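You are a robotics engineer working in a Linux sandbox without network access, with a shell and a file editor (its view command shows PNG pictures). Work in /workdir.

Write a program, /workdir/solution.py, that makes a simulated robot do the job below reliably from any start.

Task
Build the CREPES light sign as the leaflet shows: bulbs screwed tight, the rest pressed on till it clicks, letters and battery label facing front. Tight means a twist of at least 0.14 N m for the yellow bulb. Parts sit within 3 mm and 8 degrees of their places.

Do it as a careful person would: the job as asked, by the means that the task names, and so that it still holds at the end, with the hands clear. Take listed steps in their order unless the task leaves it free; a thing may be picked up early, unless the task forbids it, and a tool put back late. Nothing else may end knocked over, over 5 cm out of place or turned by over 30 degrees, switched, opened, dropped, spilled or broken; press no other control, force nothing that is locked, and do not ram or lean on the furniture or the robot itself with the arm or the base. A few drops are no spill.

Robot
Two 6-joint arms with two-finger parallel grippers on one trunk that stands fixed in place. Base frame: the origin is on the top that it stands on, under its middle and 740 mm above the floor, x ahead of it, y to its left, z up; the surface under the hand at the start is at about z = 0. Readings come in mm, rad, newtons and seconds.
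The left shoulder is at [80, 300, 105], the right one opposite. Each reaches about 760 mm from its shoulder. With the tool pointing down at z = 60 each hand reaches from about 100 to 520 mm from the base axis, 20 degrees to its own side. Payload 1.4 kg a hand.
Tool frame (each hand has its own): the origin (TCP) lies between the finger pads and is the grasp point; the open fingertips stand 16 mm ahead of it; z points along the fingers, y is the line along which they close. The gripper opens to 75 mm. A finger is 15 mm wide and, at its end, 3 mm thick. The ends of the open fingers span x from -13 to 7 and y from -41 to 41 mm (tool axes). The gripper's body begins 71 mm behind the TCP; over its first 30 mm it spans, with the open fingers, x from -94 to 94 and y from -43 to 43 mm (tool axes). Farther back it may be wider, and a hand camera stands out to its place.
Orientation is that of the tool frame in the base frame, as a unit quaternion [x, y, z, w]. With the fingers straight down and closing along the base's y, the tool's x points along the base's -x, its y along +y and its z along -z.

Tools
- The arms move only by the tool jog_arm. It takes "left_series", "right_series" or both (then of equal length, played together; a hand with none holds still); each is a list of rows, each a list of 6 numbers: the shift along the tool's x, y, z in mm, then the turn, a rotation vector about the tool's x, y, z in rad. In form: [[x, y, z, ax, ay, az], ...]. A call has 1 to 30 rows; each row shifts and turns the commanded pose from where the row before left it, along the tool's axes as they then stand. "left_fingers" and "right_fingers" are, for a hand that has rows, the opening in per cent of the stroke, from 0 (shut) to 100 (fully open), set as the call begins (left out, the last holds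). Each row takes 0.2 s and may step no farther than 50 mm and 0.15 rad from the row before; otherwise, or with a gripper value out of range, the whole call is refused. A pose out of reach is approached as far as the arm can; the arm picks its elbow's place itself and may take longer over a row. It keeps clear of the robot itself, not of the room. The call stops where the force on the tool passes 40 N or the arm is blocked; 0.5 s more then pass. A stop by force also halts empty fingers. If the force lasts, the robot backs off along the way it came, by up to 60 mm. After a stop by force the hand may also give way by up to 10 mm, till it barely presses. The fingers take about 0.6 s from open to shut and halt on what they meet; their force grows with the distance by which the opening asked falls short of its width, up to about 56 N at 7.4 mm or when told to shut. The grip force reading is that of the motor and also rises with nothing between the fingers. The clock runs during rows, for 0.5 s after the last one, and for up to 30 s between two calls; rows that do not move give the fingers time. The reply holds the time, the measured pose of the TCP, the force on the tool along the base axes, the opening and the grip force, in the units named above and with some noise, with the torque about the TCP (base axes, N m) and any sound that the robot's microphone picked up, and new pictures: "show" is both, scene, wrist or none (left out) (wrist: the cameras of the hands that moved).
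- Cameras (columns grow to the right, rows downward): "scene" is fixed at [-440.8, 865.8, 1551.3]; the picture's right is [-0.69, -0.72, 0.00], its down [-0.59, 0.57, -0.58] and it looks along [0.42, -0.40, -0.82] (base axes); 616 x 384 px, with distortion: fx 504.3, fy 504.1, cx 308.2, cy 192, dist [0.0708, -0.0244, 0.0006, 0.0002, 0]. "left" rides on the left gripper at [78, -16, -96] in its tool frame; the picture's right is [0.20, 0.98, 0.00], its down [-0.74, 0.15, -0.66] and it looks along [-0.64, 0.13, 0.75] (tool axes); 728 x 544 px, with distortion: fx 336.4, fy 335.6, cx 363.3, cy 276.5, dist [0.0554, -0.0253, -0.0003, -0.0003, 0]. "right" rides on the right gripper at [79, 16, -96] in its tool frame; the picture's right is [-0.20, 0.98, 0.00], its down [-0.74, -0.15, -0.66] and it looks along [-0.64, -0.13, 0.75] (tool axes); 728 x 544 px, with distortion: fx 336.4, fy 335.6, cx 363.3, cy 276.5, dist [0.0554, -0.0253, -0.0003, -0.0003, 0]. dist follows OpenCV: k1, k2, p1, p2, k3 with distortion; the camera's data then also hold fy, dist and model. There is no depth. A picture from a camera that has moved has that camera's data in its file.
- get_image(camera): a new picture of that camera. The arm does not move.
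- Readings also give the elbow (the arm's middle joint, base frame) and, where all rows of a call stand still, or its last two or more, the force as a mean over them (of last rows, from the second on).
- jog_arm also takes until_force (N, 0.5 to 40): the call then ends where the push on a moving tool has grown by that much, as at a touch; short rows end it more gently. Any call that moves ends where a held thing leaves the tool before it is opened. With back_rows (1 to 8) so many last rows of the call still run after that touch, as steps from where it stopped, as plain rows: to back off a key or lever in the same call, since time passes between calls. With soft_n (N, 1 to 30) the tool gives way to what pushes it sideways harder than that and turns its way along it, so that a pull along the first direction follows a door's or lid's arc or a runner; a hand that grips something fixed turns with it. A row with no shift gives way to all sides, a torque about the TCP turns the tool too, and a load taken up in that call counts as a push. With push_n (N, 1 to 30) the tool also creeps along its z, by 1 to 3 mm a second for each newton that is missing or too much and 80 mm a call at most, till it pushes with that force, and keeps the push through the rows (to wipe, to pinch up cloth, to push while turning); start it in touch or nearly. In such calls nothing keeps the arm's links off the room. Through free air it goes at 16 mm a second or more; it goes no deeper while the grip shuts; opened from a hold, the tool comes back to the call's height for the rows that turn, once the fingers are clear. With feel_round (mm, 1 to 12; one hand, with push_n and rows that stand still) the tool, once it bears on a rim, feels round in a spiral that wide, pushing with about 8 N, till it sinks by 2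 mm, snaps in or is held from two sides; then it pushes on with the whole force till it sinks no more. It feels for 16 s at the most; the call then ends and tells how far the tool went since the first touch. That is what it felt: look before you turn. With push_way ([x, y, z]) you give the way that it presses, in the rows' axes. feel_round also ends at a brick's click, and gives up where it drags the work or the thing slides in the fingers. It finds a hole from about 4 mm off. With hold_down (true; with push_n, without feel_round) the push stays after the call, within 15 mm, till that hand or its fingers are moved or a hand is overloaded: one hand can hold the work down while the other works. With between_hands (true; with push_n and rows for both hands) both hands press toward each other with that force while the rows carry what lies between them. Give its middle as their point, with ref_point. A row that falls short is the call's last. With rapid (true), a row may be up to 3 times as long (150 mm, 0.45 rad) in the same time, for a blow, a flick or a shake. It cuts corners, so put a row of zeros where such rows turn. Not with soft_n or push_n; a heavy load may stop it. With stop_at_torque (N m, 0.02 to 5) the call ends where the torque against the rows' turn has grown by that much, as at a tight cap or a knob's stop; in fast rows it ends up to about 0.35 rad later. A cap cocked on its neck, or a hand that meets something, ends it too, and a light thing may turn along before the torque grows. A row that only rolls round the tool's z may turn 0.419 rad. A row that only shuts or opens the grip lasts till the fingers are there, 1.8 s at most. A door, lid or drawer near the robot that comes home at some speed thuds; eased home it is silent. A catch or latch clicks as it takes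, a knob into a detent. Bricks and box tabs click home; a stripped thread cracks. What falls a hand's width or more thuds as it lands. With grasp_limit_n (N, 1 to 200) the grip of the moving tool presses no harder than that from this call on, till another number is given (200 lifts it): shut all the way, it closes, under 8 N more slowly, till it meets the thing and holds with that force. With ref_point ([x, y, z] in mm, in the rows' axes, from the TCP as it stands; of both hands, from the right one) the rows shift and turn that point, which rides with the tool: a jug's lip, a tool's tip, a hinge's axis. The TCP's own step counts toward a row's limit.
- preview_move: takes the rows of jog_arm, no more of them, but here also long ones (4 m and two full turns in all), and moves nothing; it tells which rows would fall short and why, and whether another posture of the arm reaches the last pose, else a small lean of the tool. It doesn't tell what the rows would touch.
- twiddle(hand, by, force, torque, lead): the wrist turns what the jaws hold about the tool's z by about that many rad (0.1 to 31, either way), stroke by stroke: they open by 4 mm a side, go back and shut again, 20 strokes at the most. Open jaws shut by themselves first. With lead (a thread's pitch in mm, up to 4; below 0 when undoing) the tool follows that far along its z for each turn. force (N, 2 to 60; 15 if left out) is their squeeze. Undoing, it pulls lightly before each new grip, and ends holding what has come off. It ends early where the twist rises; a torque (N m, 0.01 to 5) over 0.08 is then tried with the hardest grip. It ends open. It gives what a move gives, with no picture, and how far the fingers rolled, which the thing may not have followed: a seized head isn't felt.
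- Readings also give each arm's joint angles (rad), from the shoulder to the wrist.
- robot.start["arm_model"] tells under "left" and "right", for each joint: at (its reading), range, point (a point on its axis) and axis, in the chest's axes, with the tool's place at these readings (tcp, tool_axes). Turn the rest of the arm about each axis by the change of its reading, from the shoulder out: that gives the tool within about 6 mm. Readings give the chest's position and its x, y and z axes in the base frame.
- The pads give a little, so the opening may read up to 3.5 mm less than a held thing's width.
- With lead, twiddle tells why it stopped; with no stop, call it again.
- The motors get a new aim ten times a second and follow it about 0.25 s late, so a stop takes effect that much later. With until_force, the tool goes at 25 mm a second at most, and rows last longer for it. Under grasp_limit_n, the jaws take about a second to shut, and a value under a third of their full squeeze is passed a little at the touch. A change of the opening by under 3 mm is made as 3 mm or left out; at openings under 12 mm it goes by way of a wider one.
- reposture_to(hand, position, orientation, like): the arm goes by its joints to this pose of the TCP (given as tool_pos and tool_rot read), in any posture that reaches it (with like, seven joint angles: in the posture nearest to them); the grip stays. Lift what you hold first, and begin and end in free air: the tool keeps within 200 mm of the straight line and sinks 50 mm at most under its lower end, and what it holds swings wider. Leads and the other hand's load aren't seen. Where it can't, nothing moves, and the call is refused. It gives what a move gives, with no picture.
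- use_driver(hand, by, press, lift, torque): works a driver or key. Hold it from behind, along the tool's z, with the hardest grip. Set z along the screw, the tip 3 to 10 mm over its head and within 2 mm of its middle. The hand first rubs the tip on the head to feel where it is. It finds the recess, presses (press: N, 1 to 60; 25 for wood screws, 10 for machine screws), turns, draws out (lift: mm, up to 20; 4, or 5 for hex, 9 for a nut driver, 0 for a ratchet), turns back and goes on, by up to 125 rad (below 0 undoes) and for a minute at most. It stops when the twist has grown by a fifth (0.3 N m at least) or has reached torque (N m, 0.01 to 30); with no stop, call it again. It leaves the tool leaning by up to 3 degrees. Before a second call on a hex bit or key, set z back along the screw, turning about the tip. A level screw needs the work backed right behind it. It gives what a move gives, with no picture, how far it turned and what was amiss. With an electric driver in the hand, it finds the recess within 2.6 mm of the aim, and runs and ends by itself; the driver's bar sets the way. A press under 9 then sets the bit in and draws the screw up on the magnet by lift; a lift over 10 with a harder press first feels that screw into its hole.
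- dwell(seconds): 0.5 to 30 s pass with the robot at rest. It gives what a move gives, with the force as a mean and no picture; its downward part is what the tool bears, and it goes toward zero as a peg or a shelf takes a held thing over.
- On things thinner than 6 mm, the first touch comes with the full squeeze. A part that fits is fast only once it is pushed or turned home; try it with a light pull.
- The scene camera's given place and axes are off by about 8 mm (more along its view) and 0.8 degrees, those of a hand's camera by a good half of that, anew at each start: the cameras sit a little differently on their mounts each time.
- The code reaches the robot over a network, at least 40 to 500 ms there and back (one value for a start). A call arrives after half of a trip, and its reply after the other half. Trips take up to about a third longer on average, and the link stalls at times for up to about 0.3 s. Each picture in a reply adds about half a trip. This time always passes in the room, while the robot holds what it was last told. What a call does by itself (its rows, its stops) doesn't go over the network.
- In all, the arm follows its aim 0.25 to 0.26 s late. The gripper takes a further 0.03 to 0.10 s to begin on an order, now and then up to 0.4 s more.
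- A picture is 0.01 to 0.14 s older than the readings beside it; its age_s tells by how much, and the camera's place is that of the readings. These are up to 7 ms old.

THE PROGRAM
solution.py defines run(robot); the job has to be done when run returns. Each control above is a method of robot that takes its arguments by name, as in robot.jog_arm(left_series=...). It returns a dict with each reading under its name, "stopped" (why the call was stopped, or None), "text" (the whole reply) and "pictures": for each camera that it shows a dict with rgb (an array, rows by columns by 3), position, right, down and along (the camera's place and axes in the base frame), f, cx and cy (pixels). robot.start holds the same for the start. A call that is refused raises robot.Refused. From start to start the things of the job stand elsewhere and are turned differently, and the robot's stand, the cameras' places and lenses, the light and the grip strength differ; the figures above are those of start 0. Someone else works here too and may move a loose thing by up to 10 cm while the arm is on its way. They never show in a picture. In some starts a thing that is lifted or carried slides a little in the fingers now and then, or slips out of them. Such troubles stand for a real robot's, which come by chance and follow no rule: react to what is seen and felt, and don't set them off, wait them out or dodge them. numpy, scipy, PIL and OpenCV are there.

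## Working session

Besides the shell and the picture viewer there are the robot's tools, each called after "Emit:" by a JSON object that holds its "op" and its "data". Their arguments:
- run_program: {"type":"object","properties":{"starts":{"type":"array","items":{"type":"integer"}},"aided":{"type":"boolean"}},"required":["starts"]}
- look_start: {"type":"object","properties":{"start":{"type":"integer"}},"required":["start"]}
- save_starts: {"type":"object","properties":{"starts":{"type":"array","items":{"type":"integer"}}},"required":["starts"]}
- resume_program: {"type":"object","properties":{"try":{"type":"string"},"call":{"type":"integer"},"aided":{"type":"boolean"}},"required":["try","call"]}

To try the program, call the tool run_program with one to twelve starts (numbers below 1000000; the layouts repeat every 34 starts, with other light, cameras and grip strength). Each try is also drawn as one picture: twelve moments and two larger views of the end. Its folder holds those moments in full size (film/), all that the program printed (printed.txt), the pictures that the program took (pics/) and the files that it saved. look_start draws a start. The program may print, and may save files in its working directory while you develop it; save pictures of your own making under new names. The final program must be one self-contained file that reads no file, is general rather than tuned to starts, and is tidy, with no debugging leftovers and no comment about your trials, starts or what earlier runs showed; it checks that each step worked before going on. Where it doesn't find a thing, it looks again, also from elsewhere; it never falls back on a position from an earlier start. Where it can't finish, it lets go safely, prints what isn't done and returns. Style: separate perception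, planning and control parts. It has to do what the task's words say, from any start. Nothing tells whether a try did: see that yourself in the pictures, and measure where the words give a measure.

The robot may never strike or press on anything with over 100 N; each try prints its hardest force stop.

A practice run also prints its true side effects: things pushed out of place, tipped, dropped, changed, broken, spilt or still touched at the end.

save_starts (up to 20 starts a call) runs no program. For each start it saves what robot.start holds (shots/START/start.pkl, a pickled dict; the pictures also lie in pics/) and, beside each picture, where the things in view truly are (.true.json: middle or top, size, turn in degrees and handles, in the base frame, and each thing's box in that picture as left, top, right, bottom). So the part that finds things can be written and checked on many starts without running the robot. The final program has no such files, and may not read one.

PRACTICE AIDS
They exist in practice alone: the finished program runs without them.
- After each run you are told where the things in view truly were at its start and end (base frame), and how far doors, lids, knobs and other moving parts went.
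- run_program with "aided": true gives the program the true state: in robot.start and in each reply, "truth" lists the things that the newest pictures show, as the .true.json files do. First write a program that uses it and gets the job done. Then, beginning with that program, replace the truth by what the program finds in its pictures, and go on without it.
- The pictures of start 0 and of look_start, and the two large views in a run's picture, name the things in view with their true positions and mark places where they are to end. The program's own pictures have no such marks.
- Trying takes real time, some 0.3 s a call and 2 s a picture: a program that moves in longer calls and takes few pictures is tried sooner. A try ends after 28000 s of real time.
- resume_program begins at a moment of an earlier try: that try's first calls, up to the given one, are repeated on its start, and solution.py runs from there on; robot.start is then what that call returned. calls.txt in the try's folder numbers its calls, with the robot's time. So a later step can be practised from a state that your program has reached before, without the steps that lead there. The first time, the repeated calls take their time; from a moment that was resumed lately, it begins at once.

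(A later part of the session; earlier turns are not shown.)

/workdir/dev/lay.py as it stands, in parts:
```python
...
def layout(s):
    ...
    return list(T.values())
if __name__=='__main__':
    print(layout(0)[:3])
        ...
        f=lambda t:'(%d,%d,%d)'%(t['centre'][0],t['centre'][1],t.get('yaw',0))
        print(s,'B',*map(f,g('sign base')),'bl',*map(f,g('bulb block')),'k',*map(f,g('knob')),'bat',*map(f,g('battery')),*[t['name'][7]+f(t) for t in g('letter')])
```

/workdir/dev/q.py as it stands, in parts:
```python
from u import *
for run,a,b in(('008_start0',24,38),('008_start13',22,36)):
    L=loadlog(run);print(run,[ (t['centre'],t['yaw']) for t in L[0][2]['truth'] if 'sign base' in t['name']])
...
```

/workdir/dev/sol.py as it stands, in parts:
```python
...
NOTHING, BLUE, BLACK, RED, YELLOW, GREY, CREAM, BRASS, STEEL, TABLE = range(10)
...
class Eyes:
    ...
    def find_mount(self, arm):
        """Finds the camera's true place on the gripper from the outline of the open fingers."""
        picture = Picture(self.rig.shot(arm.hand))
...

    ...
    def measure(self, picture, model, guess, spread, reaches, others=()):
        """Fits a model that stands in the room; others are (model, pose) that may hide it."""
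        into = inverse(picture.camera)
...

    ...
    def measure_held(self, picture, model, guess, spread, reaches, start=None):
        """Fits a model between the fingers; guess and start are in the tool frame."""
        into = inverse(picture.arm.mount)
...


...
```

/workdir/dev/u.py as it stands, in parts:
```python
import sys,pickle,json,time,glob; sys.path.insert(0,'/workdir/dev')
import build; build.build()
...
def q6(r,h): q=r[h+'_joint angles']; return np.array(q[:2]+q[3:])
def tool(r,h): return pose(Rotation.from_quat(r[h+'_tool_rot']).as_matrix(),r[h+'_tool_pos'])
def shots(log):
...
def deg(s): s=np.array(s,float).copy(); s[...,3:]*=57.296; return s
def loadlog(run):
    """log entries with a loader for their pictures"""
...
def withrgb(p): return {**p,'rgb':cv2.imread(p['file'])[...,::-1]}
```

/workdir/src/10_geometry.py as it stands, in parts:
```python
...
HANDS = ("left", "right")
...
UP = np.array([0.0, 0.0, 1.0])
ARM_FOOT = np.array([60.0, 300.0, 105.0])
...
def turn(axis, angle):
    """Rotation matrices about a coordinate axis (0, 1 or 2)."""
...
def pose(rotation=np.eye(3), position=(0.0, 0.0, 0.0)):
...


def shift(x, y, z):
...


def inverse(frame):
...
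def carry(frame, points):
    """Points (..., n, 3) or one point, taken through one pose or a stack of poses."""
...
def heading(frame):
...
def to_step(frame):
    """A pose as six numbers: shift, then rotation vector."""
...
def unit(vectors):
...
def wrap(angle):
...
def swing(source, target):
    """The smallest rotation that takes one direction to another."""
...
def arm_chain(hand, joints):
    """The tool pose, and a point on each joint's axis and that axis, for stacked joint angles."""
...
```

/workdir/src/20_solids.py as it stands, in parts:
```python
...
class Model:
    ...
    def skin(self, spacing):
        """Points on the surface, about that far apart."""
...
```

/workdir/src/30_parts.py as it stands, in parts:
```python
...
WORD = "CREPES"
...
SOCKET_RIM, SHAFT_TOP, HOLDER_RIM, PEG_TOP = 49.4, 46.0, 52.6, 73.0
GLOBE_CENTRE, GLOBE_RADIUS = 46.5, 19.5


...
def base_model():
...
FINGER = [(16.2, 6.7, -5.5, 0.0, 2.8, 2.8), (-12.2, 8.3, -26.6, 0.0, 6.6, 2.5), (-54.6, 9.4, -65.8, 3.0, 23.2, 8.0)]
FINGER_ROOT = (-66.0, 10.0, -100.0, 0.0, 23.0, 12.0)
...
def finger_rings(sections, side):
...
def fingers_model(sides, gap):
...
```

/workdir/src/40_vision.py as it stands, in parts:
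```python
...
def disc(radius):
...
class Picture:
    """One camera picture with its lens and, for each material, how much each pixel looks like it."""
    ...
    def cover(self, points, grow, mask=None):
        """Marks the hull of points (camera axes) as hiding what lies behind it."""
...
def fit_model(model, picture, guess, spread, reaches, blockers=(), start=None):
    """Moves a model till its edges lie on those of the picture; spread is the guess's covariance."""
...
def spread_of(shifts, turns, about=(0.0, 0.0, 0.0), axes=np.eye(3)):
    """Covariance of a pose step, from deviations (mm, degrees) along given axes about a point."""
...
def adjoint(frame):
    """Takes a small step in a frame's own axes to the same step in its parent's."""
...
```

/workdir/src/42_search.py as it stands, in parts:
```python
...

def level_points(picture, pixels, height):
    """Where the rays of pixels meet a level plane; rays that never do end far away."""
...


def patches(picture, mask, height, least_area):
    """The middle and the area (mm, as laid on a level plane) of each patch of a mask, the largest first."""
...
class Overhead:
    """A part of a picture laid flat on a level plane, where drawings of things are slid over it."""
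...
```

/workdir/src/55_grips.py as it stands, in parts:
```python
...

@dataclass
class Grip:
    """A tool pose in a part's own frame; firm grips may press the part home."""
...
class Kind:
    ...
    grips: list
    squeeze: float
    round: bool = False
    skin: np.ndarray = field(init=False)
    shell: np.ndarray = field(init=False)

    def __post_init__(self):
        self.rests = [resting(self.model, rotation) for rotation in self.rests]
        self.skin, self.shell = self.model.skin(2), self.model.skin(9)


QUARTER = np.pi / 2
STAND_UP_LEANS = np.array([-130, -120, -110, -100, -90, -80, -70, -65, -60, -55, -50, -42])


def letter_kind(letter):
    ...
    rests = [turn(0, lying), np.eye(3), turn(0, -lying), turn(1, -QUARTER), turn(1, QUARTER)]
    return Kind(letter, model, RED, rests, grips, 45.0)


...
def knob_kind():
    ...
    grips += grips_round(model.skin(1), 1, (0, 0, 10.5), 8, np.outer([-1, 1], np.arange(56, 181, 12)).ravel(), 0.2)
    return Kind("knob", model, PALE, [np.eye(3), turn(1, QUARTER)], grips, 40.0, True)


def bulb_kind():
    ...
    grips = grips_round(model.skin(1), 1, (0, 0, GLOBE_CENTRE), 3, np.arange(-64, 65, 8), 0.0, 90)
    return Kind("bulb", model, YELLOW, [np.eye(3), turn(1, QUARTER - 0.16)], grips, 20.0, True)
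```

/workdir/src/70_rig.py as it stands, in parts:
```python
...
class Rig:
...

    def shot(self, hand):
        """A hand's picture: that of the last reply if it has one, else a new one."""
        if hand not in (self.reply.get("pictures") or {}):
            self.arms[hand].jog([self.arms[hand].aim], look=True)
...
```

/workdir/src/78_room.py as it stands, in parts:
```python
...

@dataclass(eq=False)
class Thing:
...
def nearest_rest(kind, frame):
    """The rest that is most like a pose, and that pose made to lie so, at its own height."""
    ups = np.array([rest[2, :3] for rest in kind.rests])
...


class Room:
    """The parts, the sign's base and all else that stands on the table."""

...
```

```bash
cd /workdir && python3 - <<'E'
s=open('src/42_search.py').read()
a=s.index('def level_points');b=s.index('@dataclass\nclass Match')
s=s[:a]+'''def patches(mask):
    """The pixels of each connected patch of a mask that is more than a speck."""
    _, labels, stats, _ = cv2.connectedComponentsWithStats(cv2.morphologyEx(np.uint8(mask), cv2.MORPH_OPEN, disc(1)))
    return [np.argwhere(labels == label)[:, ::-1] for label in 1 + np.flatnonzero(stats[1:, cv2.CC_STAT_AREA] >= 40)]


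def laid_flat(picture, pixels, height):
    """The middle and the area (mm2) of some pixels, as thrown on a level plane."""
    eye, some = picture.camera[:3, 3], pixels[::1 + len(pixels) // 400]
    rays = picture.rays(some) @ picture.camera[:3, :3].T
    depths = (height - eye[2]) / np.minimum(rays[:, 2], -1e-3)
    areas = depths ** 3 / (picture.focal.prod() * (eye[2] - height))
    return np.average(eye + rays * depths[:, None], 0, areas), areas.mean() * len(pixels)


'''+s[b:]
open('src/42_search.py','w').write(s)
E
cat > src/75_eyes.py <<'E'
# ----------------------------------------------------------------------------------------------
# Perception with the hands' cameras
# ----------------------------------------------------------------------------------------------

BODY_ROW = 435
CUBE = np.array(list(product((-1.0, 1.0), repeat=3)))
COLOUR_HEIGHTS = {RED: 20.0, YELLOW: 50.0, PALE: 24.0}


@dataclass(eq=False)
class Thing:
    """A part of the kit: where it was last seen, how credibly, and the grips that failed on it."""
    kind: Kind
    pose: np.ndarray
    credit: float = 1.0
    socket: int = None
    seated: bool = False
    oriented: bool = False
    shunned: list = field(default_factory=list)

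    @property
    def middle(self):
        return carry(self.pose, self.kind.model.middle)

    @property
    def upright(self):
        return abs(self.pose[2, 2]) > 0.9


def nearest_rest(kind, frame):
    """The rest that is most like a pose, and that pose made to lie so, at its own height."""
    ups = np.array([rest[2, :3] for rest in kind.rests])
    up = frame[2, :3]
    if kind.round:
        ups = ups @ turn(2, np.arctan2(up[1], up[0]) - np.arctan2(ups[-1, 1], ups[-1, 0])).T
    index = np.argmax(ups @ up)
    rotation = swing(frame[:3, :3] @ ups[index], UP) @ frame[:3, :3]
    return kind.rests[index], pose(rotation, carry(frame, kind.model.middle) - rotation @ kind.model.middle)


def within_reach(points, distance):
    feet = ARM_FOOT[:2] * [[1, 1], [1, -1]]
    return np.linalg.norm(points[..., None, :2] - feet, axis=-1).min(-1) < distance


class Eyes:
    """Takes pictures with the true camera poses, and finds and measures things in them."""

    def __init__(self, rig, kinds):
        self.rig, self.calibration, self.kinds = rig, rig.calibration, kinds
        self.base = base_model()
        self.base_skin = self.base.skin(4)
        self.fingers = {side: fingers_model([side], 0.0) for side in (-1, 1)}

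    def find_mount(self, arm):
        """Finds the camera's true place on the gripper from the outline of the open fingers."""
        picture = Picture(self.rig.shot(arm.hand))
        picture.hidden[BODY_ROW:] = 1
        guess, model = inverse(picture.given) @ arm.reading, fingers_model((-1, 1), arm.gap)
        spread = spread_of(4.0, 0.3, inverse(guess)[:3, 3])
        starts = [shift(x, y, 0) @ guess for x, y in ((0, 0), (5, 0), (-5, 0), (0, 5), (0, -5))]
        fit = max((fit_model(model, picture, guess, spread, [16, 10, 6, 3, 1.5], start=start) for start in starts),
                  key=lambda fit: fit.support)
        if arm.mount is None or fit.support > arm.mount_support:
            arm.mount, arm.mount_support = inverse(fit.seen_from), fit.support

    def picture(self, arm):
        """A picture in which the robot's own parts are marked."""
        picture = Picture(self.rig.shot(arm.hand))
        picture.arm, picture.joints, picture.gap = arm, arm.joints, arm.gap
        self.placed(picture)
        picture.hidden[BODY_ROW:] = 1
        for link in self.rig.links(arm):
            picture.cover(carry(inverse(picture.camera), link), 2)
        picture.body = picture.hidden.copy()
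        for side in (-1, 1):
            rings = finger_rings(FINGER + [FINGER_ROOT], side) + [0, side * arm.gap / 2, 0]
            for k in range(len(rings) - 1):
                picture.cover(carry(inverse(arm.mount), rings[k:k + 2].reshape(-1, 3)), 4)
        return picture

    def placed(self, picture):
        picture.tool = self.calibration.true_tool(picture.arm.hand, picture.joints)
        picture.camera = picture.tool @ picture.arm.mount
        return picture

    def measure(self, picture, model, guess, spread, reaches, others=()):
        """Fits a model that stands in the room; others are (model, pose) that may hide it."""
        into = inverse(picture.camera)
        lever = adjoint(inverse(guess) @ picture.tool)
        spread = spread + lever @ self.calibration.doubt(picture.arm.hand, picture.joints) @ lever.T
        return fit_model(model, picture, into @ guess, spread, reaches, [(other, into @ at) for other, at in others])

    def measure_resting(self, picture, kind, guess, slack, reaches, others=()):
        """Fits a part that may have slid and turned on what it rests on; returns the fit and its pose."""
        spin = 0.1 if kind.round and guess[2, 2] > 0.9 else slack
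        spread = spread_of([slack, slack, 1], [0.7, 0.7, spin], kind.model.middle, guess[:3, :3].T)
        fit = self.measure(picture, kind.model, guess, spread, reaches, others)
        return fit, nearest_rest(kind, picture.camera @ fit.seen_from)[1]

    def measure_held(self, picture, model, guess, spread, reaches, start=None):
        """Fits a model between the fingers; guess and start are in the tool frame."""
        into = inverse(picture.arm.mount)
        fingers = [(self.fingers[side], into @ shift(0, side * picture.gap / 2, 0)) for side in (-1, 1)]
        hidden, picture.hidden = picture.hidden, picture.body
        fit = fit_model(model, picture, into @ guess, spread, reaches, fingers, None if start is None else into @ start)
        picture.hidden = hidden
        return fit

    def learn(self, picture, fit, expected=None):
        self.calibration.learn(picture.arm.hand, picture.joints, picture.arm.mount, fit, expected)
        self.placed(picture)

    def search_base(self, picture):
        """Looks for the sign's base, near its known place if it has one; returns the fit or None."""
        if self.calibration.sightings:
            known = self.calibration.base
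            centre, half, turns = known[:3, 3] + 45.0 * UP, 340.0, [heading(known) + np.radians(np.arange(-12, 13, 3))]
        else:
            blue = patches((picture.looks[BLUE] > 128) & (picture.hidden == 0))
            flats = [flat for flat in (laid_flat(picture, patch, 45.0) for patch in blue) if within_reach(flat[0], 700)]
            centre, area = max(flats, key=lambda flat: flat[1], default=(None, 0.0))
            if area < 35000:
                return None
            half, turns = 400.0, np.radians(np.arange(0, 360, 4)).reshape(2, -1)
        overhead = Overhead(picture, BLUE, picture.hidden, centre, half, 5.0)
        matches = [overhead.best(self.base, self.base_skin, np.eye(4), yaws) for yaws in turns]
        fits = [fit_model(self.base, picture, inverse(picture.camera) @ match.pose, spread_of(15, 3), [20, 14, 9, 6, 3, 2])
                for match in matches if match.shown > 0.4 and match.agreement > 0.4]
        return max((fit for fit in fits if fit.support > 0.45 and fit.count > 120), key=lambda fit: fit.support, default=None)

    def search_parts(self, picture, known):
        """The parts that a picture from afar shows, apart from the known ones."""
        taken, found = np.zeros_like(picture.hidden), []

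        def take(thing):
            picture.cover(carry(inverse(picture.camera) @ thing.pose, thing.kind.shell), 3, taken)

        for thing in known:
            take(thing)
        for colour, height in COLOUR_HEIGHTS.items():
            for pixels in patches((picture.looks[colour] > 128) & (picture.hidden == 0) & (taken == 0)):
                while len(pixels) > 40:
                    centre, area = laid_flat(picture, pixels, height)
                    steep = unit(picture.camera[:3, 3] - centre)[2] > 0.45
                    if not (steep and 250 < area < (6000 if colour == PALE else 14000) and within_reach(centre, 860)):
                        break
                    thing = self._identify(picture, Overhead(picture, colour, taken, centre, 90 + area / 200, 2.5), area)
                    if thing is None:
                        break
                    found.append(thing)
                    take(thing)
                    pixels = pixels[taken[pixels[:, 1], pixels[:, 0]] == 0]
        return found

    def _identify(self, picture, overhead, area):
        """The part that explains a patch best; unusual rests are tried where the usual ones fit badly."""
        options = []
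        for rests, enough in ((slice(0, 1), 0.68), (slice(1, None), 0.5)):
            for kind in self.kinds.values():
                if kind.colour == overhead.colour and area > kind.least_area:
                    options += [(overhead.best(kind.model, kind.skin, rest, kind.yaws(rest)), kind)
                                for rest in kind.rests[rests]]
            options.sort(key=lambda option: -option[0].gain)
            things = []
            for match, kind in options[:3]:
                if match.shown > 0.75 and match.agreement > 0.4 and match.gain > 0.85 * options[0][0].gain:
                    fit, frame = self.measure_resting(picture, kind, match.pose, 4.0, [6, 4, 3, 2])
                    things.append((fit.support, match, Thing(kind, frame)))
                    things[-1][2].debug = (round(match.gain), round(match.agreement, 2), round(match.shown, 2), round(fit.support, 2), fit.count)
            if things:
                support, match, thing = max(things, key=lambda entry: entry[0] * entry[1].gain)
                if support > 0.4 and match.agreement > enough:
                    nearness = 300.0 / max(np.linalg.norm(thing.middle - overhead.eye), 300.0)
                    thing.credit = support * match.agreement * match.shown ** 2 * nearness
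                    return thing
            if not options or options[0][0].agreement < 0.2:
                break
        return None
E
python3 - <<'E'
import os; os.chdir('/workdir')
def sub(f,a,b):
    s=open(f).read(); assert a in s,(f,a); open(f,'w').write(s.replace(a,b,1))
sub('src/75_eyes.py','CUBE = np.array(list(product((-1.0, 1.0), repeat=3)))\n','')
s=open('src/78_room.py').read(); a=s.index('@dataclass(eq=False)'); b=s.index('class Room'); open('src/78_room.py','w').write(s[:a]+s[b:])
sub('src/70_rig.py','''    def shot(self''','''    def links(self, seeing):
        """Sets of points whose hulls hold the robot's post and arms, but for one arm's wrist and hand."""
        cube = np.array(list(product((-1.0, 1.0), repeat=3)))
        chains = [(np.array([[0.0, 0.0, 20.0], [0.0, 0.0, 600.0]]), 32.0)]
        for hand, arm in self.arms.items():
            tool, points, _ = arm_chain(hand, self.calibration.true_joints(hand, arm.joints))
            chain = np.vstack([points[0] * [1, 1, 0.3], points[1:5], carry(tool, [-40.0, 0.0, -30.0])])
            chains.append((chain[:4] if arm is seeing else chain, 42.0))
        for chain, radius in chains:
            for start, end in zip(chain, chain[1:]):
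                yield (np.linspace(start, end, 8)[:, None] + radius * cube).reshape(-1, 3)

    def shot(self''')
sub('src/55_grips.py','''    squeeze: float
    round''','''    squeeze: float
    least_area: float
    round''')
sub('src/55_grips.py','''        self.skin, self.shell = self.model.skin(2), self.model.skin(9)
''','''        self.skin, self.shell = self.model.skin(2), self.model.skin(9)

    def yaws(self, rest):
        """The turns on the table that make it look different."""
        return [0.0] if self.round and rest[2, 2] > 0.9 else np.radians(np.arange(0, 360, 10))
''')
sub('src/55_grips.py','rests, grips, 45.0)','rests, grips, 45.0, 700.0)')
sub('src/55_grips.py','rests, grips, 45.0)','rests, grips, 45.0, 800.0)')
sub('src/55_grips.py','grips, 40.0, True','grips, 40.0, 250.0, True')
sub('src/55_grips.py','''    return Kind("bulb", model, YELLOW, [np.eye(3), turn(1, QUARTER - 0.16)], grips, 20.0, True)''','''    kind = Kind("bulb", model, YELLOW, [np.eye(3), turn(1, QUARTER - 0.16)], grips, 20.0, 600.0, True)
    kind.rests[0] = shift(0, 0, BLOCK_FLOOR)
    return kind


def kit():
    kinds = [bulb_kind(), knob_kind(), battery_kind()] + [letter_kind(letter) for letter in sorted(set(WORD))]
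    return {kind.name: kind for kind in kinds}''')
sub('src/30_parts.py','GLOBE_CENTRE, GLOBE_RADIUS = 46.5, 19.5','GLOBE_CENTRE, GLOBE_RADIUS = 46.5, 19.5\nBLOCK_FLOOR, BLOCK_TOP = 4.0, 22.0')
E
cat > dev/s1.py <<'E'
from u import *
from lay import layout
K=kit()
def nm(t):
    n=t['name'];return n[7].upper() if 'letter' in n else 'battery' if 'battery' in n else 'knob' if 'knob' in n else 'bulb' if 'yellow' in n else None
def replay(run,count):
    L=loadlog(run)
    def full(o): return {**o,'pictures':{h:withrgb(p) for h,p in o['pictures'].items()}}
    class R: start=full(L[0][2])
    rig=Rig(R);eyes=Eyes(rig,K);P=[]
    for h in HANDS: eyes.find_mount(rig.arms[h])
    for i,(n,kw,o) in enumerate(L[1:],1):
        for h in o['pictures']:
            if len(P)<count and o[h+'_tool_pos'][2]>110: rig.reply=full(o);P.append(eyes.picture(rig.arms[h]));P[-1].i=i
    todo=sorted(P,key=lambda p:-(p.looks[BLUE]>128).sum());log=[]
    for p in todo:
        f=eyes.search_base(eyes.placed(p))
        if f: eyes.learn(p,f);log.append('%d%s:%.2f/%d'%(p.i,p.arm.hand[0],f.support,f.count))
        else: log.append('%d-'%p.i)
    return rig,eyes,P,log
if __name__=='__main__':
  for s in sys.argv[1:]:
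    t=time.time();rig,eyes,P,log=replay('008_start'+s,15);print('==',s,*log,'%.0fs'%(time.time()-t))
    T=layout(int(s));b=[t for t in T if 'sign base' in t['name']][0];G=rig.calibration.base@inverse(on_table(*b['centre'][:2],np.radians(b['yaw'])));print('gauge',deg(to_step(G)))
    seen={};t0=time.time()
    for p in P:
        for th in eyes.search_parts(eyes.placed(p),[]):
            m=carry(inverse(G),th.middle);c=min((t for t in T if nm(t)),key=lambda t:np.linalg.norm(m[:2]-t['centre'][:2]));e=m-c['centre']
            dy=np.degrees(wrap((heading(inverse(G)@th.pose)-np.radians(c['yaw']))*(2 if nm(c)=='battery' else 1)))/(2 if nm(c)=='battery' else 1)*(not th.kind.round)
            ok=nm(c)==th.kind.name and np.linalg.norm(e[:2])<20 and abs(dy)<15 and nearest_rest(th.kind,th.pose)[0] is th.kind.rests[0]
            if ok: seen.setdefault((nm(c),*c['centre'][:2]),[]).append((np.linalg.norm(e),*th.debug[1:4:2],th.credit))
            else: print('  BAD',p.i,th.kind.name,m.round(),'near',nm(c),e.round(),round(dy),th.debug,round(th.credit,2),th.pose[2,:3].round(1))
    print('  ',*['%s:%d(%.0f,%.2f,%.2f,%.2f)'%(nm(t)[:3],len(v),*np.median(v,0)[:3],np.max(v,0)[3]) if v else 'MISS '+nm(t) for t in T if nm(t) for v in [seen.get((nm(t),*t['centre'][:2]),[])]],'%.0fs'%(time.time()-t0))
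E
cd dev; (python3 s1.py 10 13 0 1 2 > /tmp/a.txt 2>&1 & python3 s1.py 3 5 19 22 28 > /tmp/b.txt 2>&1; wait); cat /tmp/a.txt /tmp/b.txt | cut -c1-420
```

```text
== 10 19- 16l:0.57/466 20r:0.77/892 15l:0.68/836 18r:0.72/922 5l:0.76/862 12- 14- 11r:0.71/739 7- 4- 9- 2- 10- 3- 5s
gauge [14.26  1.5   0.    0.    0.   -5.27]
  BAD 2 E [527. 411.  23.] near R [ 73. -68.  10.] -85 (4355, np.float32(0.83), np.float32(1.0), np.float64(0.84), 286) 0.46 [-0.   1.  -0.1]
  BAD 2 E [379. 586.  14.] near R [-75. 107.   1.] 2 (4028, np.float32(0.73), np.float32(1.0), np.float64(0.46), 124) 0.19 [ 0.   1.  -0.1]
  BAD 2 C [248. 503.  15.] near S [ 35. -33.   2.] 80 (3245, np.float32(0.78), np.float32(1.0), np.float64(0.55), 122) 0.27 [ 0.   1.  -0.1]
  BAD 2 E [311. 399.  19.] near C [-23. -21.   6.] -165 (3258, np.float32(0.82), np.float32(0.91), np.float64(0.73), 168) 0.36 [-0.   1.  -0.1]
  BAD 3 R [347. 534.  24.] near C [ 13. 114.  11.] -106 (3153, np.float32(0.84), np.float32(1.0), np.float64(0.86), 219) 0.55 [ 0.   1.  -0.1]
  BAD 3 C [224. 472.  18.] near S [ 11. -64.   5.] 80 (1597, np.float32(0.56), np.float32(0.98), np.float64(0.68), 143) 0.28 [ 0.   1.  -0.1]
  BAD 3 knob [625. 607.   8.] near R [171. 128.  -5.] 0 (285, np.float32(0.68), np.float32(1.0), np.float64(0.48), 66) 0.19 [-1. -0. -0.]
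  BAD 3 knob [626. 262.  12.] near E [ 27. -76.  -1.] 0 (479, np.float32(0.72), np.float32(1.0), np.float64(0.42), 53) 0.17 [0. 0. 1.]
  BAD 4 P [156. 316.  14.] near P [-57.  51.   1.] 0 (2490, np.float32(0.69), np.float32(1.0), np.float64(0.89), 205) 0.52 [-0.   1.  -0.1]
  BAD 4 bulb [ 398. -198.   17.] near bulb [-41.  52. -20.] 0 (1717, np.float32(0.78), np.float32(1.0), np.float64(0.67), 125) 0.25 [-1.  -0.   0.2]
  BAD 4 bulb [ 452. -216.   20.] near bulb [ 13.  34. -17.] 0 (1557, np.float32(0.73), np.float32(1.0), np.float64(0.64), 122) 0.22 [-1.  -0.   0.2]
  BAD 4 bulb [ 444. -274.   19.] near bulb [  5. -24. -18.] 0 (1365, np.float32(0.77), np.float32(0.99), np.float64(0.64), 119) 0.21 [-1.   0.   0.2]
  BAD 5 E [345. 381.  18.] near C [ 11. -39.   5.] -165 (3955, np.float32(0.74), np.float32(1.0), np.float64(0.89), 287) 0.36 [ 0.   1.  -0.1]
  BAD 5 C [296. 482.  13.] near C [-38.  62.   0.] 14 (3020, np.float32(0.77), np.float32(0.86), np.float64(0.54), 104) 0.15 [-0.   1.  -0.1]
  BAD 7 knob [ 720. -506.   14.] near knob [216. -84.   3.] 0 (263, np.float32(0.52), np.float32(0.76), np.float64(0.47), 43) 0.08 [-0. -0.  1.]
  BAD 9 battery [ 708. -483.   14.] near knob [204. -61.   3.] 135 (2202, np.float32(0.65), np.float32(1.0), np.float64(0.54), 94) 0.17 [-0. -1.  0.]
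  BAD 9 knob [ 493. -422.   15.] near knob [-11.  -0.   4.] 0 (366, np.float32(0.95), np.float32(1.0), np.float64(0.62), 77) 0.38 [-1.  0. -0.]
  BAD 10 knob [ 729. -465.   12.] near knob [225. -43.   1.] 0 (400, np.float32(0.61), np.float32(1.0), np.float64(0.41), 57) 0.13 [0. 0. 1.]
  BAD 10 knob [ 728. -495.   11.] near knob [224. -73.   0.] 0 (432, np.float32(0.67), np.float32(0.99), np.float64(0.51), 70) 0.17 [0. 0. 1.]
  BAD 11 knob [928. -99.  21.] near bulb [414. 166. -16.] 0 (463, np.float32(0.67), np.float32(1.0), np.float64(0.76), 93) 0.18 [0. 0. 1.]
  BAD 12 knob [ 812. -111.   12.] near bulb [298. 154. -25.] 0 (599, np.float32(0.87), np.float32(1.0), np.float64(0.41), 62) 0.2 [0. 0. 1.]
   bul:4(2,0.83,0.71,0.81) bul:5(3,0.74,0.65,0.63) bul:4(3,0.88,0.69,0.63) bul:4(2,0.73,0.70,0.54) kno:2(7,0.54,0.76,0.31) bat:4(4,0.91,0.84,0.67) MISS C MISS R MISS E MISS P MISS E MISS S 29s
== 13 19r:0.83/1014 16l:0.81/1015 15l:0.88/908 14l:0.70/783 9r:0.90/674 18r:0.78/936 5l:0.73/739 4l:0.84/961 2l:0.91/436 10- 8- 12- 3- 11- 6- 4s
gauge [ 2.19  1.58  0.    0.    0.   -2.08]
  BAD 5 knob [292.  47.  14.] near S [35. -4.  1.] 0 (278, np.float32(0.71), np.float32(1.0), np.float64(0.46), 54) 0.3 [-1. -0.  0.]
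  BAD 8 battery [ 770. -430.   23.] near bulb [307. -52. -14.] -86 (1863, np.float32(0.72), np.float32(1.0), np.float64(0.54), 98) 0.21 [-1.  0. -0.]
  BAD 9 bulb [ 410. -318.   16.] near bulb [  4. -32. -21.] 0 (1326, np.float32(0.8), np.float32(1.0), np.float64(0.41), 64) 0.26 [-1.   0.   0.2]
  BAD 10 battery [ 762. -431.   21.] near bulb [299. -53. -16.] -87 (1969, np.float32(0.74), np.float32(1.0), np.float64(0.43), 77) 0.17 [1. 0. 0.]
  BAD 11 knob [ 427. -478.   15.] near knob [-6. -8.  4.] 0 (359, np.float32(0.88), np.float32(1.0), np.float64(0.64), 58) 0.35 [-1. -0.  0.]
  BAD 12 bulb [ 412. -279.   19.] near bulb [  6.   7. -18.] 0 (1282, np.float32(0.88), np.float32(1.0), np.float64(0.55), 101) 0.31 [-1.  -0.   0.2]
  BAD 12 battery [ 742. -523.   19.] near knob [309. -53.   8.] -23 (1742, np.float32(0.67), np.float32(0.99), np.float64(0.48), 74) 0.19 [1. 0. 0.]
  BAD 12 knob [ 434. -482.   14.] near knob [  1. -12.   3.] 0 (350, np.float32(0.92), np.float32(0.95), np.float64(0.52), 48) 0.35 [-1.  0. -0.]
   bul:5(4,0.85,0.80,0.77) bul:6(5,0.73,0.70,0.61) bul:4(6,0.84,0.78,0.64) bul:4(7,0.80,0.71,0.50) kno:2(7,0.56,0.77,0.31) bat:7(4,0.96,0.91,0.73) C:2(4,0.76,0.79,0.41) R:3(2,0.76,0.77,0.59) E:1(8,0.72,0.83,0.42) P:1(4,0.66,0.84,0.45) MISS E S:4(2,0.79,0.76,0.60) 27s
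== 0 16l:0.77/887 19r:0.76/987 15l:0.85/807 18r:0.69/883 4l:0.65/821 14l:0.72/572 5l:0.65/583 12r:0.71/637 10- 2- 3- 11- 8- 6- 9- 3s
gauge [ 9.55  4.81  0.    0.    0.   -0.72]
  BAD 5 knob [ 886. -190.   12.] near bulb [379. -27. -25.] 0 (461, np.float32(0.65), np.float32(1.0), np.float64(0.59), 79) 0.14 [0. 0. 1.]
  BAD 5 knob [888. -90.  20.] near bulb [384.  -3. -17.] 0 (369, np.float32(0.56), np.float32(1.0), np.float64(0.66), 82) 0.13 [-0.  0.  1.]
  BAD 5 battery [572. 195.  14.] near C [ 70. -22.   1.] 161 (2468, np.float32(0.89), np.float32(0.82), np.float64(0.47), 71) 0.14 [0. 1. 0.]
  BAD 5 knob [569. 135.  17.] near C [ 67. -82.   4.] 0 (292, np.float32(0.85), np.float32(0.87), np.float64(0.53), 41) 0.17 [-1. -0. -0.]
  BAD 8 bulb [ 512. -169.   19.] near bulb [  5.  -6. -18.] 0 (985, np.float32(0.9), np.float32(0.81), np.float64(0.53), 39) 0.28 [-1.  -0.   0.2]
  BAD 8 knob [ 733. -430.   12.] near bulb [ 226. -267.  -25.] 0 (421, np.float32(0.6), np.float32(1.0), np.float64(0.54), 75) 0.19 [0. 0. 1.]
  BAD 8 knob [ 728. -459.   12.] near bulb [ 221. -296.  -25.] 0 (461, np.float32(0.66), np.float32(0.99), np.float64(0.43), 61) 0.16 [0. 0. 1.]
  BAD 9 bulb [514. -84.  20.] near bulb [ 10.   3. -17.] 0 (1397, np.float32(0.87), np.float32(1.0), np.float64(0.71), 132) 0.29 [-1.  -0.   0.2]
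  BAD 9 knob [ 721. -407.   17.] near bulb [ 214. -244.  -20.] 0 (343, np.float32(0.51), np.float32(1.0), np.float64(0.49), 63) 0.11 [-0. -0.  1.]
  BAD 9 knob [ 721. -446.   16.] near bulb [ 214. -283.  -21.] 0 (425, np.float32(0.64), np.float32(1.0), np.float64(0.54), 68) 0.15 [-0. -0.  1.]
  BAD 9 knob [ 324. -375.   10.] near battery [20.  4. -4.] 0 (452, np.float32(0.7), np.float32(0.94), np.float64(0.5), 47) 0.21 [-0. -0.  1.]
  BAD 9 knob [ 270. -400.   14.] near battery [-34. -21.  -0.] 0 (305, np.float32(0.9), np.float32(0.86), np.float64(0.65), 51) 0.31 [-1.  0.  0.]
  BAD 10 bulb [535. -62.  19.] near bulb [ 31.  25. -18.] 0 (1345, np.float32(0.82), np.float32(0.96), np.float64(0.5), 59) 0.24 [-1.   0.   0.2]
  BAD 10 knob [ 267. -285.   13.] near knob [-4. -5.  2.] 0 (390, np.float32(0.99), np.float32(1.0), np.float64(0.48), 46) 0.46 [-1. -0.  0.]
  BAD 10 battery [562.  58.  14.] near bulb [ 58. 145. -23.] -89 (2714, np.float32(0.91), np.float32(0.83), np.float64(0.51), 82) 0.17 [ 0.  1. -0.]
  BAD 12 bulb [543. -45.  19.] near bulb [ 39.  42. -18.] 0 (1535, np.float32(0.85), np.float32(1.0), np.float64(0.47), 60) 0.24 [-1.   0.   0.2]
   bul:5(6,0.65,0.69,0.36) bul:4(6,0.81,0.68,0.40) bul:6(5,0.83,0.68,0.50) bul:5(5,0.64,0.70,0.33) MISS knob MISS battery C:3(6,0.74,0.83,0.51) R:4(4,0.78,0.89,0.55) MISS E P:1(8,0.85,0.93,0.47) E:2(12,0.69,0.78,0.47) S:3(10,0.80,0.83,0.50) 30s
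== 1 20r:0.83/908 17l:0.80/983 16l:0.89/827 19r:0.77/1065 15l:0.69/733 2l:0.82/444 4l:0.72/834 5l:0.79/876 8- 13r:0.73/856 10- 12- 3- 6- 11- 4s
gauge [9.5  4.09 0.   0.   0.   0.36]
  BAD 4 bulb [ 551. -350.   19.] near bulb [  6.  30. -18.] 0 (1938, np.float32(0.83), np.float32(1.0), np.float64(0.58), 111) 0.19 [-1.  -0.   0.2]
  BAD 4 bulb [ 557. -410.   25.] near bulb [ 12. -30. -12.] 0 (1165, np.float32(0.71), np.float32(0.86), np.float64(0.6), 106) 0.12 [-1.  -0.   0.2]
  BAD 4 battery [  70. -193.   12.] near S [-190. -214.   -1.] 132 (2591, np.float32(0.93), np.float32(0.8), np.float64(0.43), 67) 0.13 [-0.  1. -0.]
  BAD 6 knob [130. 375.  14.] near C [-44.  -4.   1.] 0 (239, np.float32(0.65), np.float32(0.92), np.float64(0.49), 50) 0.23 [-1. -0. -0.]
  BAD 12 battery [ 693. -254.   20.] near knob [66. 54.  9.] -136 (1614, np.float32(0.63), np.float32(0.96), np.float64(0.44), 98) 0.13 [1. 0. 0.]
  BAD 12 battery [ 751. -512.   15.] near knob [ 124. -204.    4.] 40 (2053, np.float32(0.62), np.float32(1.0), np.float64(0.43), 74) 0.15 [ 0. -1. -0.]
  BAD 12 knob [ 624. -315.   15.] near knob [-3. -7.  4.] 0 (318, np.float32(0.82), np.float32(1.0), np.float64(0.57), 71) 0.27 [-1.  0. -0.]
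  BAD 13 bulb [ 574. -314.   20.] near bulb [ 35. -10. -17.] 0 (1455, np.float32(0.83), np.float32(0.92), np.float64(0.6), 62) 0.2 [-1.   0.   0.2]
  BAD 13 bulb [ 585. -417.   19.] near bulb [ 40. -37. -18.] 0 (1536, np.float32(0.82), np.float32(1.0), np.float64(0.63), 92) 0.23 [-1.  -0.   0.2]
  BAD 17 R [573. 266.  13.] near P [-0. -0.  0.] 0 (3632, np.float32(0.67), np.float32(0.78), np.float64(0.71), 153) 0.21 [-0.   1.  -0.1]
  BAD 19 bulb [ 588. -313.   20.] near knob [-39.  -5.   9.] 0 (1600, np.float32(0.84), np.float32(1.0), np.float64(0.56), 93) 0.33 [-1.   0.   0.2]
  BAD 19 knob [ 620. -307.   14.] near knob [-7.  1.  3.] 0 (255, np.float32(0.83), np.float32(0.78), np.float64(0.47), 52) 0.16 [-1.  0.  0.]
   bul:6(2,0.78,0.67,0.60) bul:3(3,0.74,0.61,0.39) bul:4(2,0.82,0.68,0.46) bul:3(3,0.76,0.68,0.39) kno:1(4,0.52,0.73,0.26) bat:2(3,0.98,0.83,0.63) MISS C R:2(2,0.71,0.88,0.47) E:3(7,0.71,0.85,0.48) P:3(2,0.79,0.91,0.49) MISS E S:4(1,0.77,0.85,0.51) 28s
== 2 17l:0.79/786 2l:0.69/766 20r:0.70/917 16l:0.57/692 15l:0.79/664 19r:0.71/1024 3l:0.59/506 4- 5l:0.59/577 6- 8- 12- 11- 10- 13- 4s
gauge [ 6.22 -1.74  0.    0.    0.    1.38]
  BAD 4 battery [ 74. 222.  15.] near knob [-14. 157.   4.] -146 (2034, np.float32(0.81), np.float32(0.77), np.float64(0.44), 45) 0.15 [ 0.  1. -0.]
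  BAD 5 knob [ 741. -206.    6.] near P [ 149. -308.   -7.] 0 (516, np.float32(0.74), np.float32(1.0), np.float64(0.48), 67) 0.14 [-0.  0.  1.]
  BAD 10 knob [ 482. -101.    9.] near bulb [100. 158. -28.] 0 (463, np.float32(0.77), np.float32(0.89), np.float64(0.46), 57) 0.16 [-0. -0.  1.]
  BAD 10 battery [ 253. -509.   14.] near bulb [ -80. -191.  -23.] -99 (1729, np.float32(0.55), np.float32(1.0), np.float64(0.45), 78) 0.16 [ 0. -1.  0.]
  BAD 12 battery [ 254. -475.   13.] near bulb [ -79. -157.  -24.] 68 (2396, np.float32(0.74), np.float32(1.0), np.float64(0.43), 68) 0.26 [-0.  1.  0.]
  BAD 13 bulb [ 331. -336.   16.] near bulb [ -2. -18. -21.] 0 (942, np.float32(0.84), np.float32(0.76), np.float64(0.75), 82) 0.21 [-1.   0.   0.2]
  BAD 13 knob [ 280. -511.   11.] near bulb [ -53. -193.  -26.] 0 (384, np.float32(0.57), np.float32(1.0), np.float64(0.54), 75) 0.17 [ 0. -0.  1.]
  BAD 13 knob [ 255. -528.   10.] near bulb [ -78. -210.  -27.] 0 (341, np.float32(0.51), np.float32(1.0), np.float64(0.62), 87) 0.17 [-0. -0.  1.]
  BAD 15 P [447. 445.  11.] near C [-0.  1. -2.] -180 (3691, np.float32(0.7), np.float32(1.0), np.float64(0.84), 162) 0.44 [ 0.  -1.  -0.1]
  BAD 17 S [448. 444.  12.] near C [ 1. -0. -1.] -180 (3306, np.float32(0.66), np.float32(0.93), np.float64(0.65), 136) 0.3 [ 0.  -1.  -0.1]
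   bul:2(6,0.84,0.85,0.50) bul:3(7,0.80,0.86,0.80) bul:1(7,0.77,1.00,0.58) bul:2(5,0.88,0.81,0.56) MISS knob bat:2(6,0.98,0.81,0.57) C:3(2,0.74,0.80,0.62) R:2(2,0.75,0.87,0.25) E:1(6,0.76,0.97,0.42) P:1(3,0.81,0.94,0.55) E:1(7,0.75,0.94,0.37) S:1(5,0.80,0.84,0.44) 24s
== 3 19r:0.77/705 16l:0.79/937 15l:0.78/889 20r:0.70/767 18r:0.84/731 14l:0.76/1000 9r:0.56/520 12r:0.63/843 2- 5l:0.67/770 7- 4l:0.73/875 11- 3- 10- 4s
gauge [10.31  1.22  0.    0.    0.   -1.27]
  BAD 2 S [591. 386.  14.] near C [ 1. -0.  1.] -179 (2346, np.float32(0.62), np.float32(0.77), np.float64(0.79), 127) 0.18 [ 0.  -1.  -0.1]
  BAD 4 knob [311. 223.  14.] near E [ 40. -14.   1.] 0 (234, np.float32(0.6), np.float32(1.0), np.float64(0.5), 50) 0.25 [-1. -0.  0.]
  BAD 7 knob [ 750. -490.    9.] near battery [  65. -153.   -5.] 0 (421, np.float32(0.61), np.float32(1.0), np.float64(0.59), 80) 0.19 [-0.  0.  1.]
  BAD 7 knob [ 718. -535.   18.] near battery [  33. -198.    4.] 0 (197, np.float32(0.58), np.float32(0.9), np.float64(0.55), 44) 0.13 [-1.  0. -0.]
  BAD 9 battery [ 762. -594.   14.] near battery [  77. -257.   -0.] 5 (2102, np.float32(0.72), np.float32(0.85), np.float64(0.56), 87) 0.13 [-0.  1.  0.]
  BAD 11 battery [ 626. -214.   18.] near battery [-59. 123.   4.] 11 (2721, np.float32(0.83), np.float32(1.0), np.float64(0.68), 118) 0.29 [-0.  1.  0.]
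  BAD 11 battery [ 680. -280.   19.] near battery [-5. 57.  5.] 11 (1305, np.float32(0.52), np.float32(0.94), np.float64(0.41), 80) 0.1 [ 1.  0. -0.]
  BAD 11 battery [ 749. -570.   14.] near battery [  64. -233.    0.] 6 (2184, np.float32(0.66), np.float32(1.0), np.float64(0.43), 68) 0.16 [-0. -1. -0.]
  BAD 11 knob [ 501. -516.   13.] near knob [-3. -1.  2.] 0 (356, np.float32(0.9), np.float32(1.0), np.float64(0.61), 69) 0.41 [-1.  0. -0.]
   bul:6(3,0.79,0.71,0.59) bul:5(3,0.77,0.65,0.49) bul:4(3,0.84,0.74,0.53) bul:5(3,0.80,0.70,0.44) kno:1(8,0.52,0.82,0.27) bat:2(7,0.99,0.78,0.50) C:2(6,0.75,0.85,0.34) R:3(4,0.72,0.85,0.58) E:3(4,0.73,0.87,0.48) P:2(5,0.84,0.81,0.51) MISS E S:3(3,0.74,0.79,0.45) 27s
== 5 18r:0.81/1029 15l:0.78/988 19r:0.88/816 14l:0.87/873 17r:0.77/952 13l:0.51/569 11r:0.71/906 5l:0.70/772 4l:0.73/825 2- 8r:0.70/659 7- 10- 9- 3- 4s
gauge [-2.4  -5.38  0.    0.    0.    0.83]
  BAD 4 bulb [ 440. -335.   16.] near bulb [  7.  18. -21.] 0 (1977, np.float32(0.83), np.float32(0.96), np.float64(0.83), 73) 0.27 [-1.   0.   0.2]
  BAD 4 knob [246.  77.  14.] near E [ 31. -16.   1.] 0 (239, np.float32(0.6), np.float32(1.0), np.float64(0.48), 54) 0.22 [-1.  0.  0.]
  BAD 5 P [458. 396.  12.] near R [ 2.  2. -1.] -1 (4825, np.float32(0.91), np.float32(1.0), np.float64(0.95), 217) 0.42 [ 0.   1.  -0.1]
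  BAD 7 battery [ 716. -550.   13.] near bulb [ 207. -195.  -24.] 83 (2267, np.float32(0.69), np.float32(0.94), np.float64(0.47), 79) 0.14 [-0.  1.  0.]
  BAD 7 battery [ 712. -427.   22.] near bulb [203. -72. -15.] -98 (1658, np.float32(0.63), np.float32(1.0), np.float64(0.6), 105) 0.22 [ 1.  0. -0.]
  BAD 8 knob [ 264. -202.   14.] near knob [-0. -5.  3.] 0 (369, np.float32(0.94), np.float32(1.0), np.float64(0.54), 50) 0.45 [-1. -0. -0.]
  BAD 10 battery [ 722. -527.   15.] near bulb [ 213. -172.  -22.] 87 (2215, np.float32(0.67), np.float32(1.0), np.float64(0.52), 61) 0.16 [ 0. -1.  0.]
  BAD 11 knob [ 265. -199.   14.] near knob [ 1. -2.  3.] 0 (357, np.float32(0.91), np.float32(1.0), np.float64(0.53), 50) 0.46 [-1. -0.  0.]
  BAD 17 bulb [ 563. -279.   20.] near bulb [ 53.  -0. -17.] 0 (1673, np.float32(0.83), np.float32(1.0), np.float64(0.51), 82) 0.27 [-1.   0.   0.2]
   bul:5(2,0.81,0.73,0.64) bul:4(3,0.70,0.69,0.59) bul:3(3,0.87,0.72,0.55) bul:3(3,0.74,0.74,0.45) MISS knob bat:2(3,0.97,0.78,0.73) C:1(3,0.81,0.79,0.43) R:2(5,0.81,0.90,0.56) E:4(5,0.72,0.90,0.57) P:1(7,0.85,0.92,0.50) E:5(2,0.80,0.90,0.72) S:2(4,0.73,0.83,0.40) 28s
== 19 19r:0.75/961 16l:0.74/821 15l:0.85/741 18r:0.66/846 14l:0.58/554 6l:0.67/587 9- 12r:0.73/775 2l:0.59/694 4l:0.60/722 11- 10- 8- 3- 5- 3s
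gauge [ 5.01 -0.24  0.    0.    0.    1.68]
  BAD 2 bulb [ 444. -239.   19.] near bulb [  0. -33. -18.] 0 (1264, np.float32(0.74), np.float32(0.88), np.float64(0.61), 58) 0.15 [-1.  -0.   0.2]
  BAD 4 bulb [ 446. -240.   19.] near bulb [  2. -34. -18.] 0 (1357, np.float32(0.77), np.float32(0.91), np.float64(0.66), 75) 0.18 [-1.  -0.   0.2]
  BAD 4 bulb [ 338. -276.   18.] near bulb [ -1. -49. -19.] 0 (1552, np.float32(0.81), np.float32(1.0), np.float64(0.41), 64) 0.14 [-1.   0.   0.2]
  BAD 4 knob [ 595. -115.   14.] near knob [-2. 13.  3.] 0 (300, np.float32(0.87), np.float32(0.92), np.float64(0.6), 60) 0.2 [-1.  0.  0.]
  BAD 6 S [546. 254.  12.] near R [-2.  2. -1.] -180 (3062, np.float32(0.83), np.float32(0.75), np.float64(0.92), 119) 0.22 [-0.  -1.  -0.1]
  BAD 6 knob [ 593. -123.   15.] near knob [-4.  5.  4.] 0 (329, np.float32(0.85), np.float32(1.0), np.float64(0.63), 60) 0.28 [-1. -0. -0.]
  BAD 8 knob [ 581. -139.   15.] near knob [-16. -11.   4.] 0 (341, np.float32(0.85), np.float32(1.0), np.float64(0.53), 58) 0.36 [-1.  0. -0.]
  BAD 9 battery [ 757. -377.   15.] near knob [ 160. -249.    4.] -153 (2027, np.float32(0.58), np.float32(1.0), np.float64(0.52), 61) 0.16 [ 0. -1. -0.]
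  BAD 9 battery [428.  98.  15.] near battery [-11. -20.   1.] 2 (2507, np.float32(0.93), np.float32(0.81), np.float64(0.77), 108) 0.26 [-0.  1. -0.]
  BAD 11 battery [ 748. -368.   14.] near knob [ 151. -240.    3.] -153 (1920, np.float32(0.6), np.float32(1.0), np.float64(0.61), 107) 0.16 [-0. -1. -0.]
  BAD 11 knob [ 572. -153.   15.] near knob [-25. -25.   4.] 0 (223, np.float32(0.58), np.float32(1.0), np.float64(0.73), 67) 0.2 [-1. -0. -0.]
  BAD 12 bulb [ 398. -157.   19.] near bulb [ 17.   7. -18.] 0 (1286, np.float32(0.8), np.float32(1.0), np.float64(0.43), 91) 0.28 [-1.  -0.   0.2]
  BAD 12 knob [ 582. -133.   15.] near knob [-15.  -5.   4.] 0 (227, np.float32(0.52), np.float32(1.0), np.float64(0.57), 55) 0.18 [-1.  0.  0.]
   bul:4(4,0.74,0.68,0.46) bul:2(15,0.69,0.76,0.47) bul:3(7,0.78,0.84,0.73) bul:2(7,0.79,0.78,0.62) MISS knob bat:5(4,0.97,0.88,0.56) C:2(10,0.73,0.77,0.33) R:3(4,0.71,0.84,0.46) E:2(11,0.67,0.91,0.52) MISS P E:1(14,0.72,0.91,0.33) S:1(13,0.69,0.78,0.42) 26s
== 22 19r:0.81/1098 16l:0.82/1060 15l:0.89/926 5l:0.90/876 14l:0.73/839 18r:0.80/1014 4l:0.87/1025 11r:0.68/559 9r:0.79/544 2l:0.70/353 12- 3- 8- 10- 6- 4s
gauge [ 9.03 -0.21  0.    0.    0.   -0.4 ]
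  BAD 3 knob [736. 213.  11.] near R [ 56. -90.  -2.] 0 (439, np.float32(0.74), np.float32(0.9), np.float64(0.54), 47) 0.18 [0. 0. 1.]
  BAD 4 knob [205.  52.  10.] near battery [16. 14. -4.] 0 (401, np.float32(0.64), np.float32(0.95), np.float64(0.47), 42) 0.19 [-0. -0.  1.]
  BAD 5 bulb [ 467. -358.   23.] near bulb [ 23. -59. -14.] 0 (1204, np.float32(0.64), np.float32(1.0), np.float64(0.47), 62) 0.15 [-1.  -0.   0.2]
  BAD 8 battery [ 705. -496.   13.] near knob [  66. -195.    2.] -138 (2143, np.float32(0.66), np.float32(0.99), np.float64(0.44), 80) 0.16 [-0. -1.  0.]
  BAD 8 knob [ 686. -379.   16.] near knob [ 47. -78.   5.] 0 (254, np.float32(0.62), np.float32(1.0), np.float64(0.55), 86) 0.21 [-1. -0. -0.]
  BAD 8 knob [ 716. -391.   12.] near knob [ 77. -90.   1.] 0 (276, np.float32(0.7), np.float32(1.0), np.float64(0.5), 75) 0.21 [-1. -0. -0.]
  BAD 8 knob [ 630. -299.   15.] near knob [-9.  2.  4.] 0 (346, np.float32(0.89), np.float32(1.0), np.float64(0.67), 64) 0.42 [-1. -0.  0.]
  BAD 9 battery [563.  89.  18.] near S [73. 83.  5.] 156 (1983, np.float32(0.92), np.float32(0.81), np.float64(0.48), 77) 0.15 [ 1.  0. -0.]
  BAD 10 battery [ 711. -484.   15.] near knob [  72. -183.    4.] -137 (2114, np.float32(0.64), np.float32(1.0), np.float64(0.55), 97) 0.19 [ 0. -1.  0.]
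  BAD 11 knob [ 314. -114.   14.] near bulb [-37. 131. -23.] 0 (250, np.float32(0.69), np.float32(0.95), np.float64(0.65), 41) 0.27 [-1.  0. -0.]
  BAD 11 knob [ 797. -158.    7.] near knob [158. 143.  -4.] 0 (464, np.float32(0.69), np.float32(1.0), np.float64(0.45), 59) 0.14 [-0.  0.  1.]
  BAD 12 knob [ 716. -463.   12.] near knob [  77. -162.    1.] 0 (433, np.float32(0.62), np.float32(1.0), np.float64(0.5), 72) 0.19 [0. 0. 1.]
  BAD 12 knob [ 709. -503.   13.] near knob [  70. -202.    2.] 0 (406, np.float32(0.58), np.float32(1.0), np.float64(0.58), 81) 0.2 [0. 0. 1.]
   bul:5(2,0.81,0.79,0.79) bul:8(2,0.80,0.76,0.60) bul:3(2,0.88,0.69,0.73) bul:5(1,0.83,0.71,0.71) MISS knob bat:5(2,0.91,0.82,0.70) C:3(5,0.78,0.86,0.52) MISS R E:2(7,0.69,0.78,0.49) P:2(4,0.86,0.94,0.59) E:2(3,0.62,0.68,0.35) S:3(1,0.61,0.68,0.26) 36s
== 28 18r:0.72/1013 15l:0.80/940 14l:0.86/837 19r:0.86/842 17r:0.80/1021 13l:0.77/930 2l:0.72/664 4l:0.85/731 5l:0.69/995 8- 3l:0.63/363 7- 11r:0.55/816 10- 9- 5s
gauge [6.04 0.03 0.   0.   0.   1.  ]
  BAD 2 knob [299.  50.  14.] near P [ 90. -76.   1.] 0 (209, np.float32(0.67), np.float32(0.77), np.float64(0.43), 21) 0.15 [-1.  0. -0.]
  BAD 2 knob [282.  73.  15.] near P [ 73. -53.   2.] 0 (247, np.float32(0.75), np.float32(0.84), np.float64(0.47), 23) 0.21 [-1. -0.  0.]
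  BAD 4 bulb [ 515. -254.   19.] near bulb [ 29. -38. -18.] 0 (1704, np.float32(0.81), np.float32(1.0), np.float64(0.44), 69) 0.16 [-1.   0.   0.2]
  BAD 5 battery [605. 247.  19.] near R [58.  1.  6.] -107 (1796, np.float32(0.87), np.float32(0.79), np.float64(0.5), 88) 0.13 [1. 0. 0.]
  BAD 7 knob [ 785. -416.   12.] near bulb [ 299. -200.  -25.] 0 (355, np.float32(0.51), np.float32(1.0), np.float64(0.57), 74) 0.15 [-0.  0.  1.]
  BAD 7 knob [ 790. -390.   14.] near bulb [ 304. -174.  -23.] 0 (320, np.float32(0.5), np.float32(0.91), np.float64(0.53), 70) 0.12 [-0.  0.  1.]
  BAD 7 knob [ 776. -361.   15.] near bulb [ 290. -145.  -22.] 0 (217, np.float32(0.59), np.float32(0.92), np.float64(0.4), 40) 0.11 [-1. -0. -0.]
  BAD 7 knob [567. -11.  14.] near knob [-1. -4.  3.] 0 (268, np.float32(0.86), np.float32(0.81), np.float64(0.46), 37) 0.18 [-1. -0.  0.]
  BAD 8 battery [ 777. -372.   14.] near bulb [ 291. -156.  -23.] 82 (2271, np.float32(0.65), np.float32(1.0), np.float64(0.49), 58) 0.16 [-0. -1.  0.]
  BAD 8 knob [563. -14.  15.] near knob [-5. -7.  4.] 0 (315, np.float32(0.81), np.float32(1.0), np.float64(0.72), 73) 0.33 [-1.  0. -0.]
  BAD 8 battery [615. 140.  14.] near R [  68. -106.    1.] 167 (2570, np.float32(0.96), np.float32(0.75), np.float64(0.54), 71) 0.13 [-0.  1. -0.]
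  BAD 10 bulb [ 492. -121.   19.] near bulb [ 11.  19. -18.] 0 (1387, np.float32(0.88), np.float32(1.0), np.float64(0.63), 124) 0.27 [-1.  -0.   0.2]
  BAD 10 bulb [ 425. -105.   18.] near bulb [ 20.  39. -19.] 0 (1163, np.float32(0.83), np.float32(0.78), np.float64(0.58), 72) 0.15 [-1.   0.   0.2]
  BAD 10 battery [ 765. -360.   14.] near bulb [ 279. -144.  -23.] 82 (1828, np.float32(0.54), np.float32(1.0), np.float64(0.57), 99) 0.13 [-0. -1. -0.]
  BAD 10 knob [557. -18.  15.] near knob [-11. -11.   4.] 0 (275, np.float32(0.69), np.float32(1.0), np.float64(0.65), 59) 0.19 [-1. -0. -0.]
  BAD 11 bulb [ 521. -114.   21.] near bulb [ 40.  26. -16.] 0 (1196, np.float32(0.72), np.float32(1.0), np.float64(0.41), 71) 0.19 [-1.  -0.   0.2]
  BAD 11 bulb [ 529. -195.   19.] near bulb [ 43.  21. -18.] 0 (1136, np.float32(0.88), np.float32(0.79), np.float64(0.43), 55) 0.16 [-1.   0.   0.2]
  BAD 19 knob [560. -10.  14.] near knob [-8. -3.  3.] 0 (345, np.float32(0.89), np.float32(1.0), np.float64(0.53), 49) 0.47 [-1.  0. -0.]
   bul:4(4,0.84,0.78,0.55) bul:3(2,0.72,0.70,0.35) bul:4(2,0.86,0.82,0.84) bul:2(4,0.81,0.71,0.47) kno:1(3,0.52,0.59,0.22) bat:2(3,0.96,0.91,0.71) MISS C R:3(3,0.67,0.81,0.49) E:2(3,0.68,0.90,0.43) P:4(3,0.80,0.87,0.55) E:1(1,0.80,0.66,0.21) S:3(4,0.70,0.81,0.41) 27s
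```

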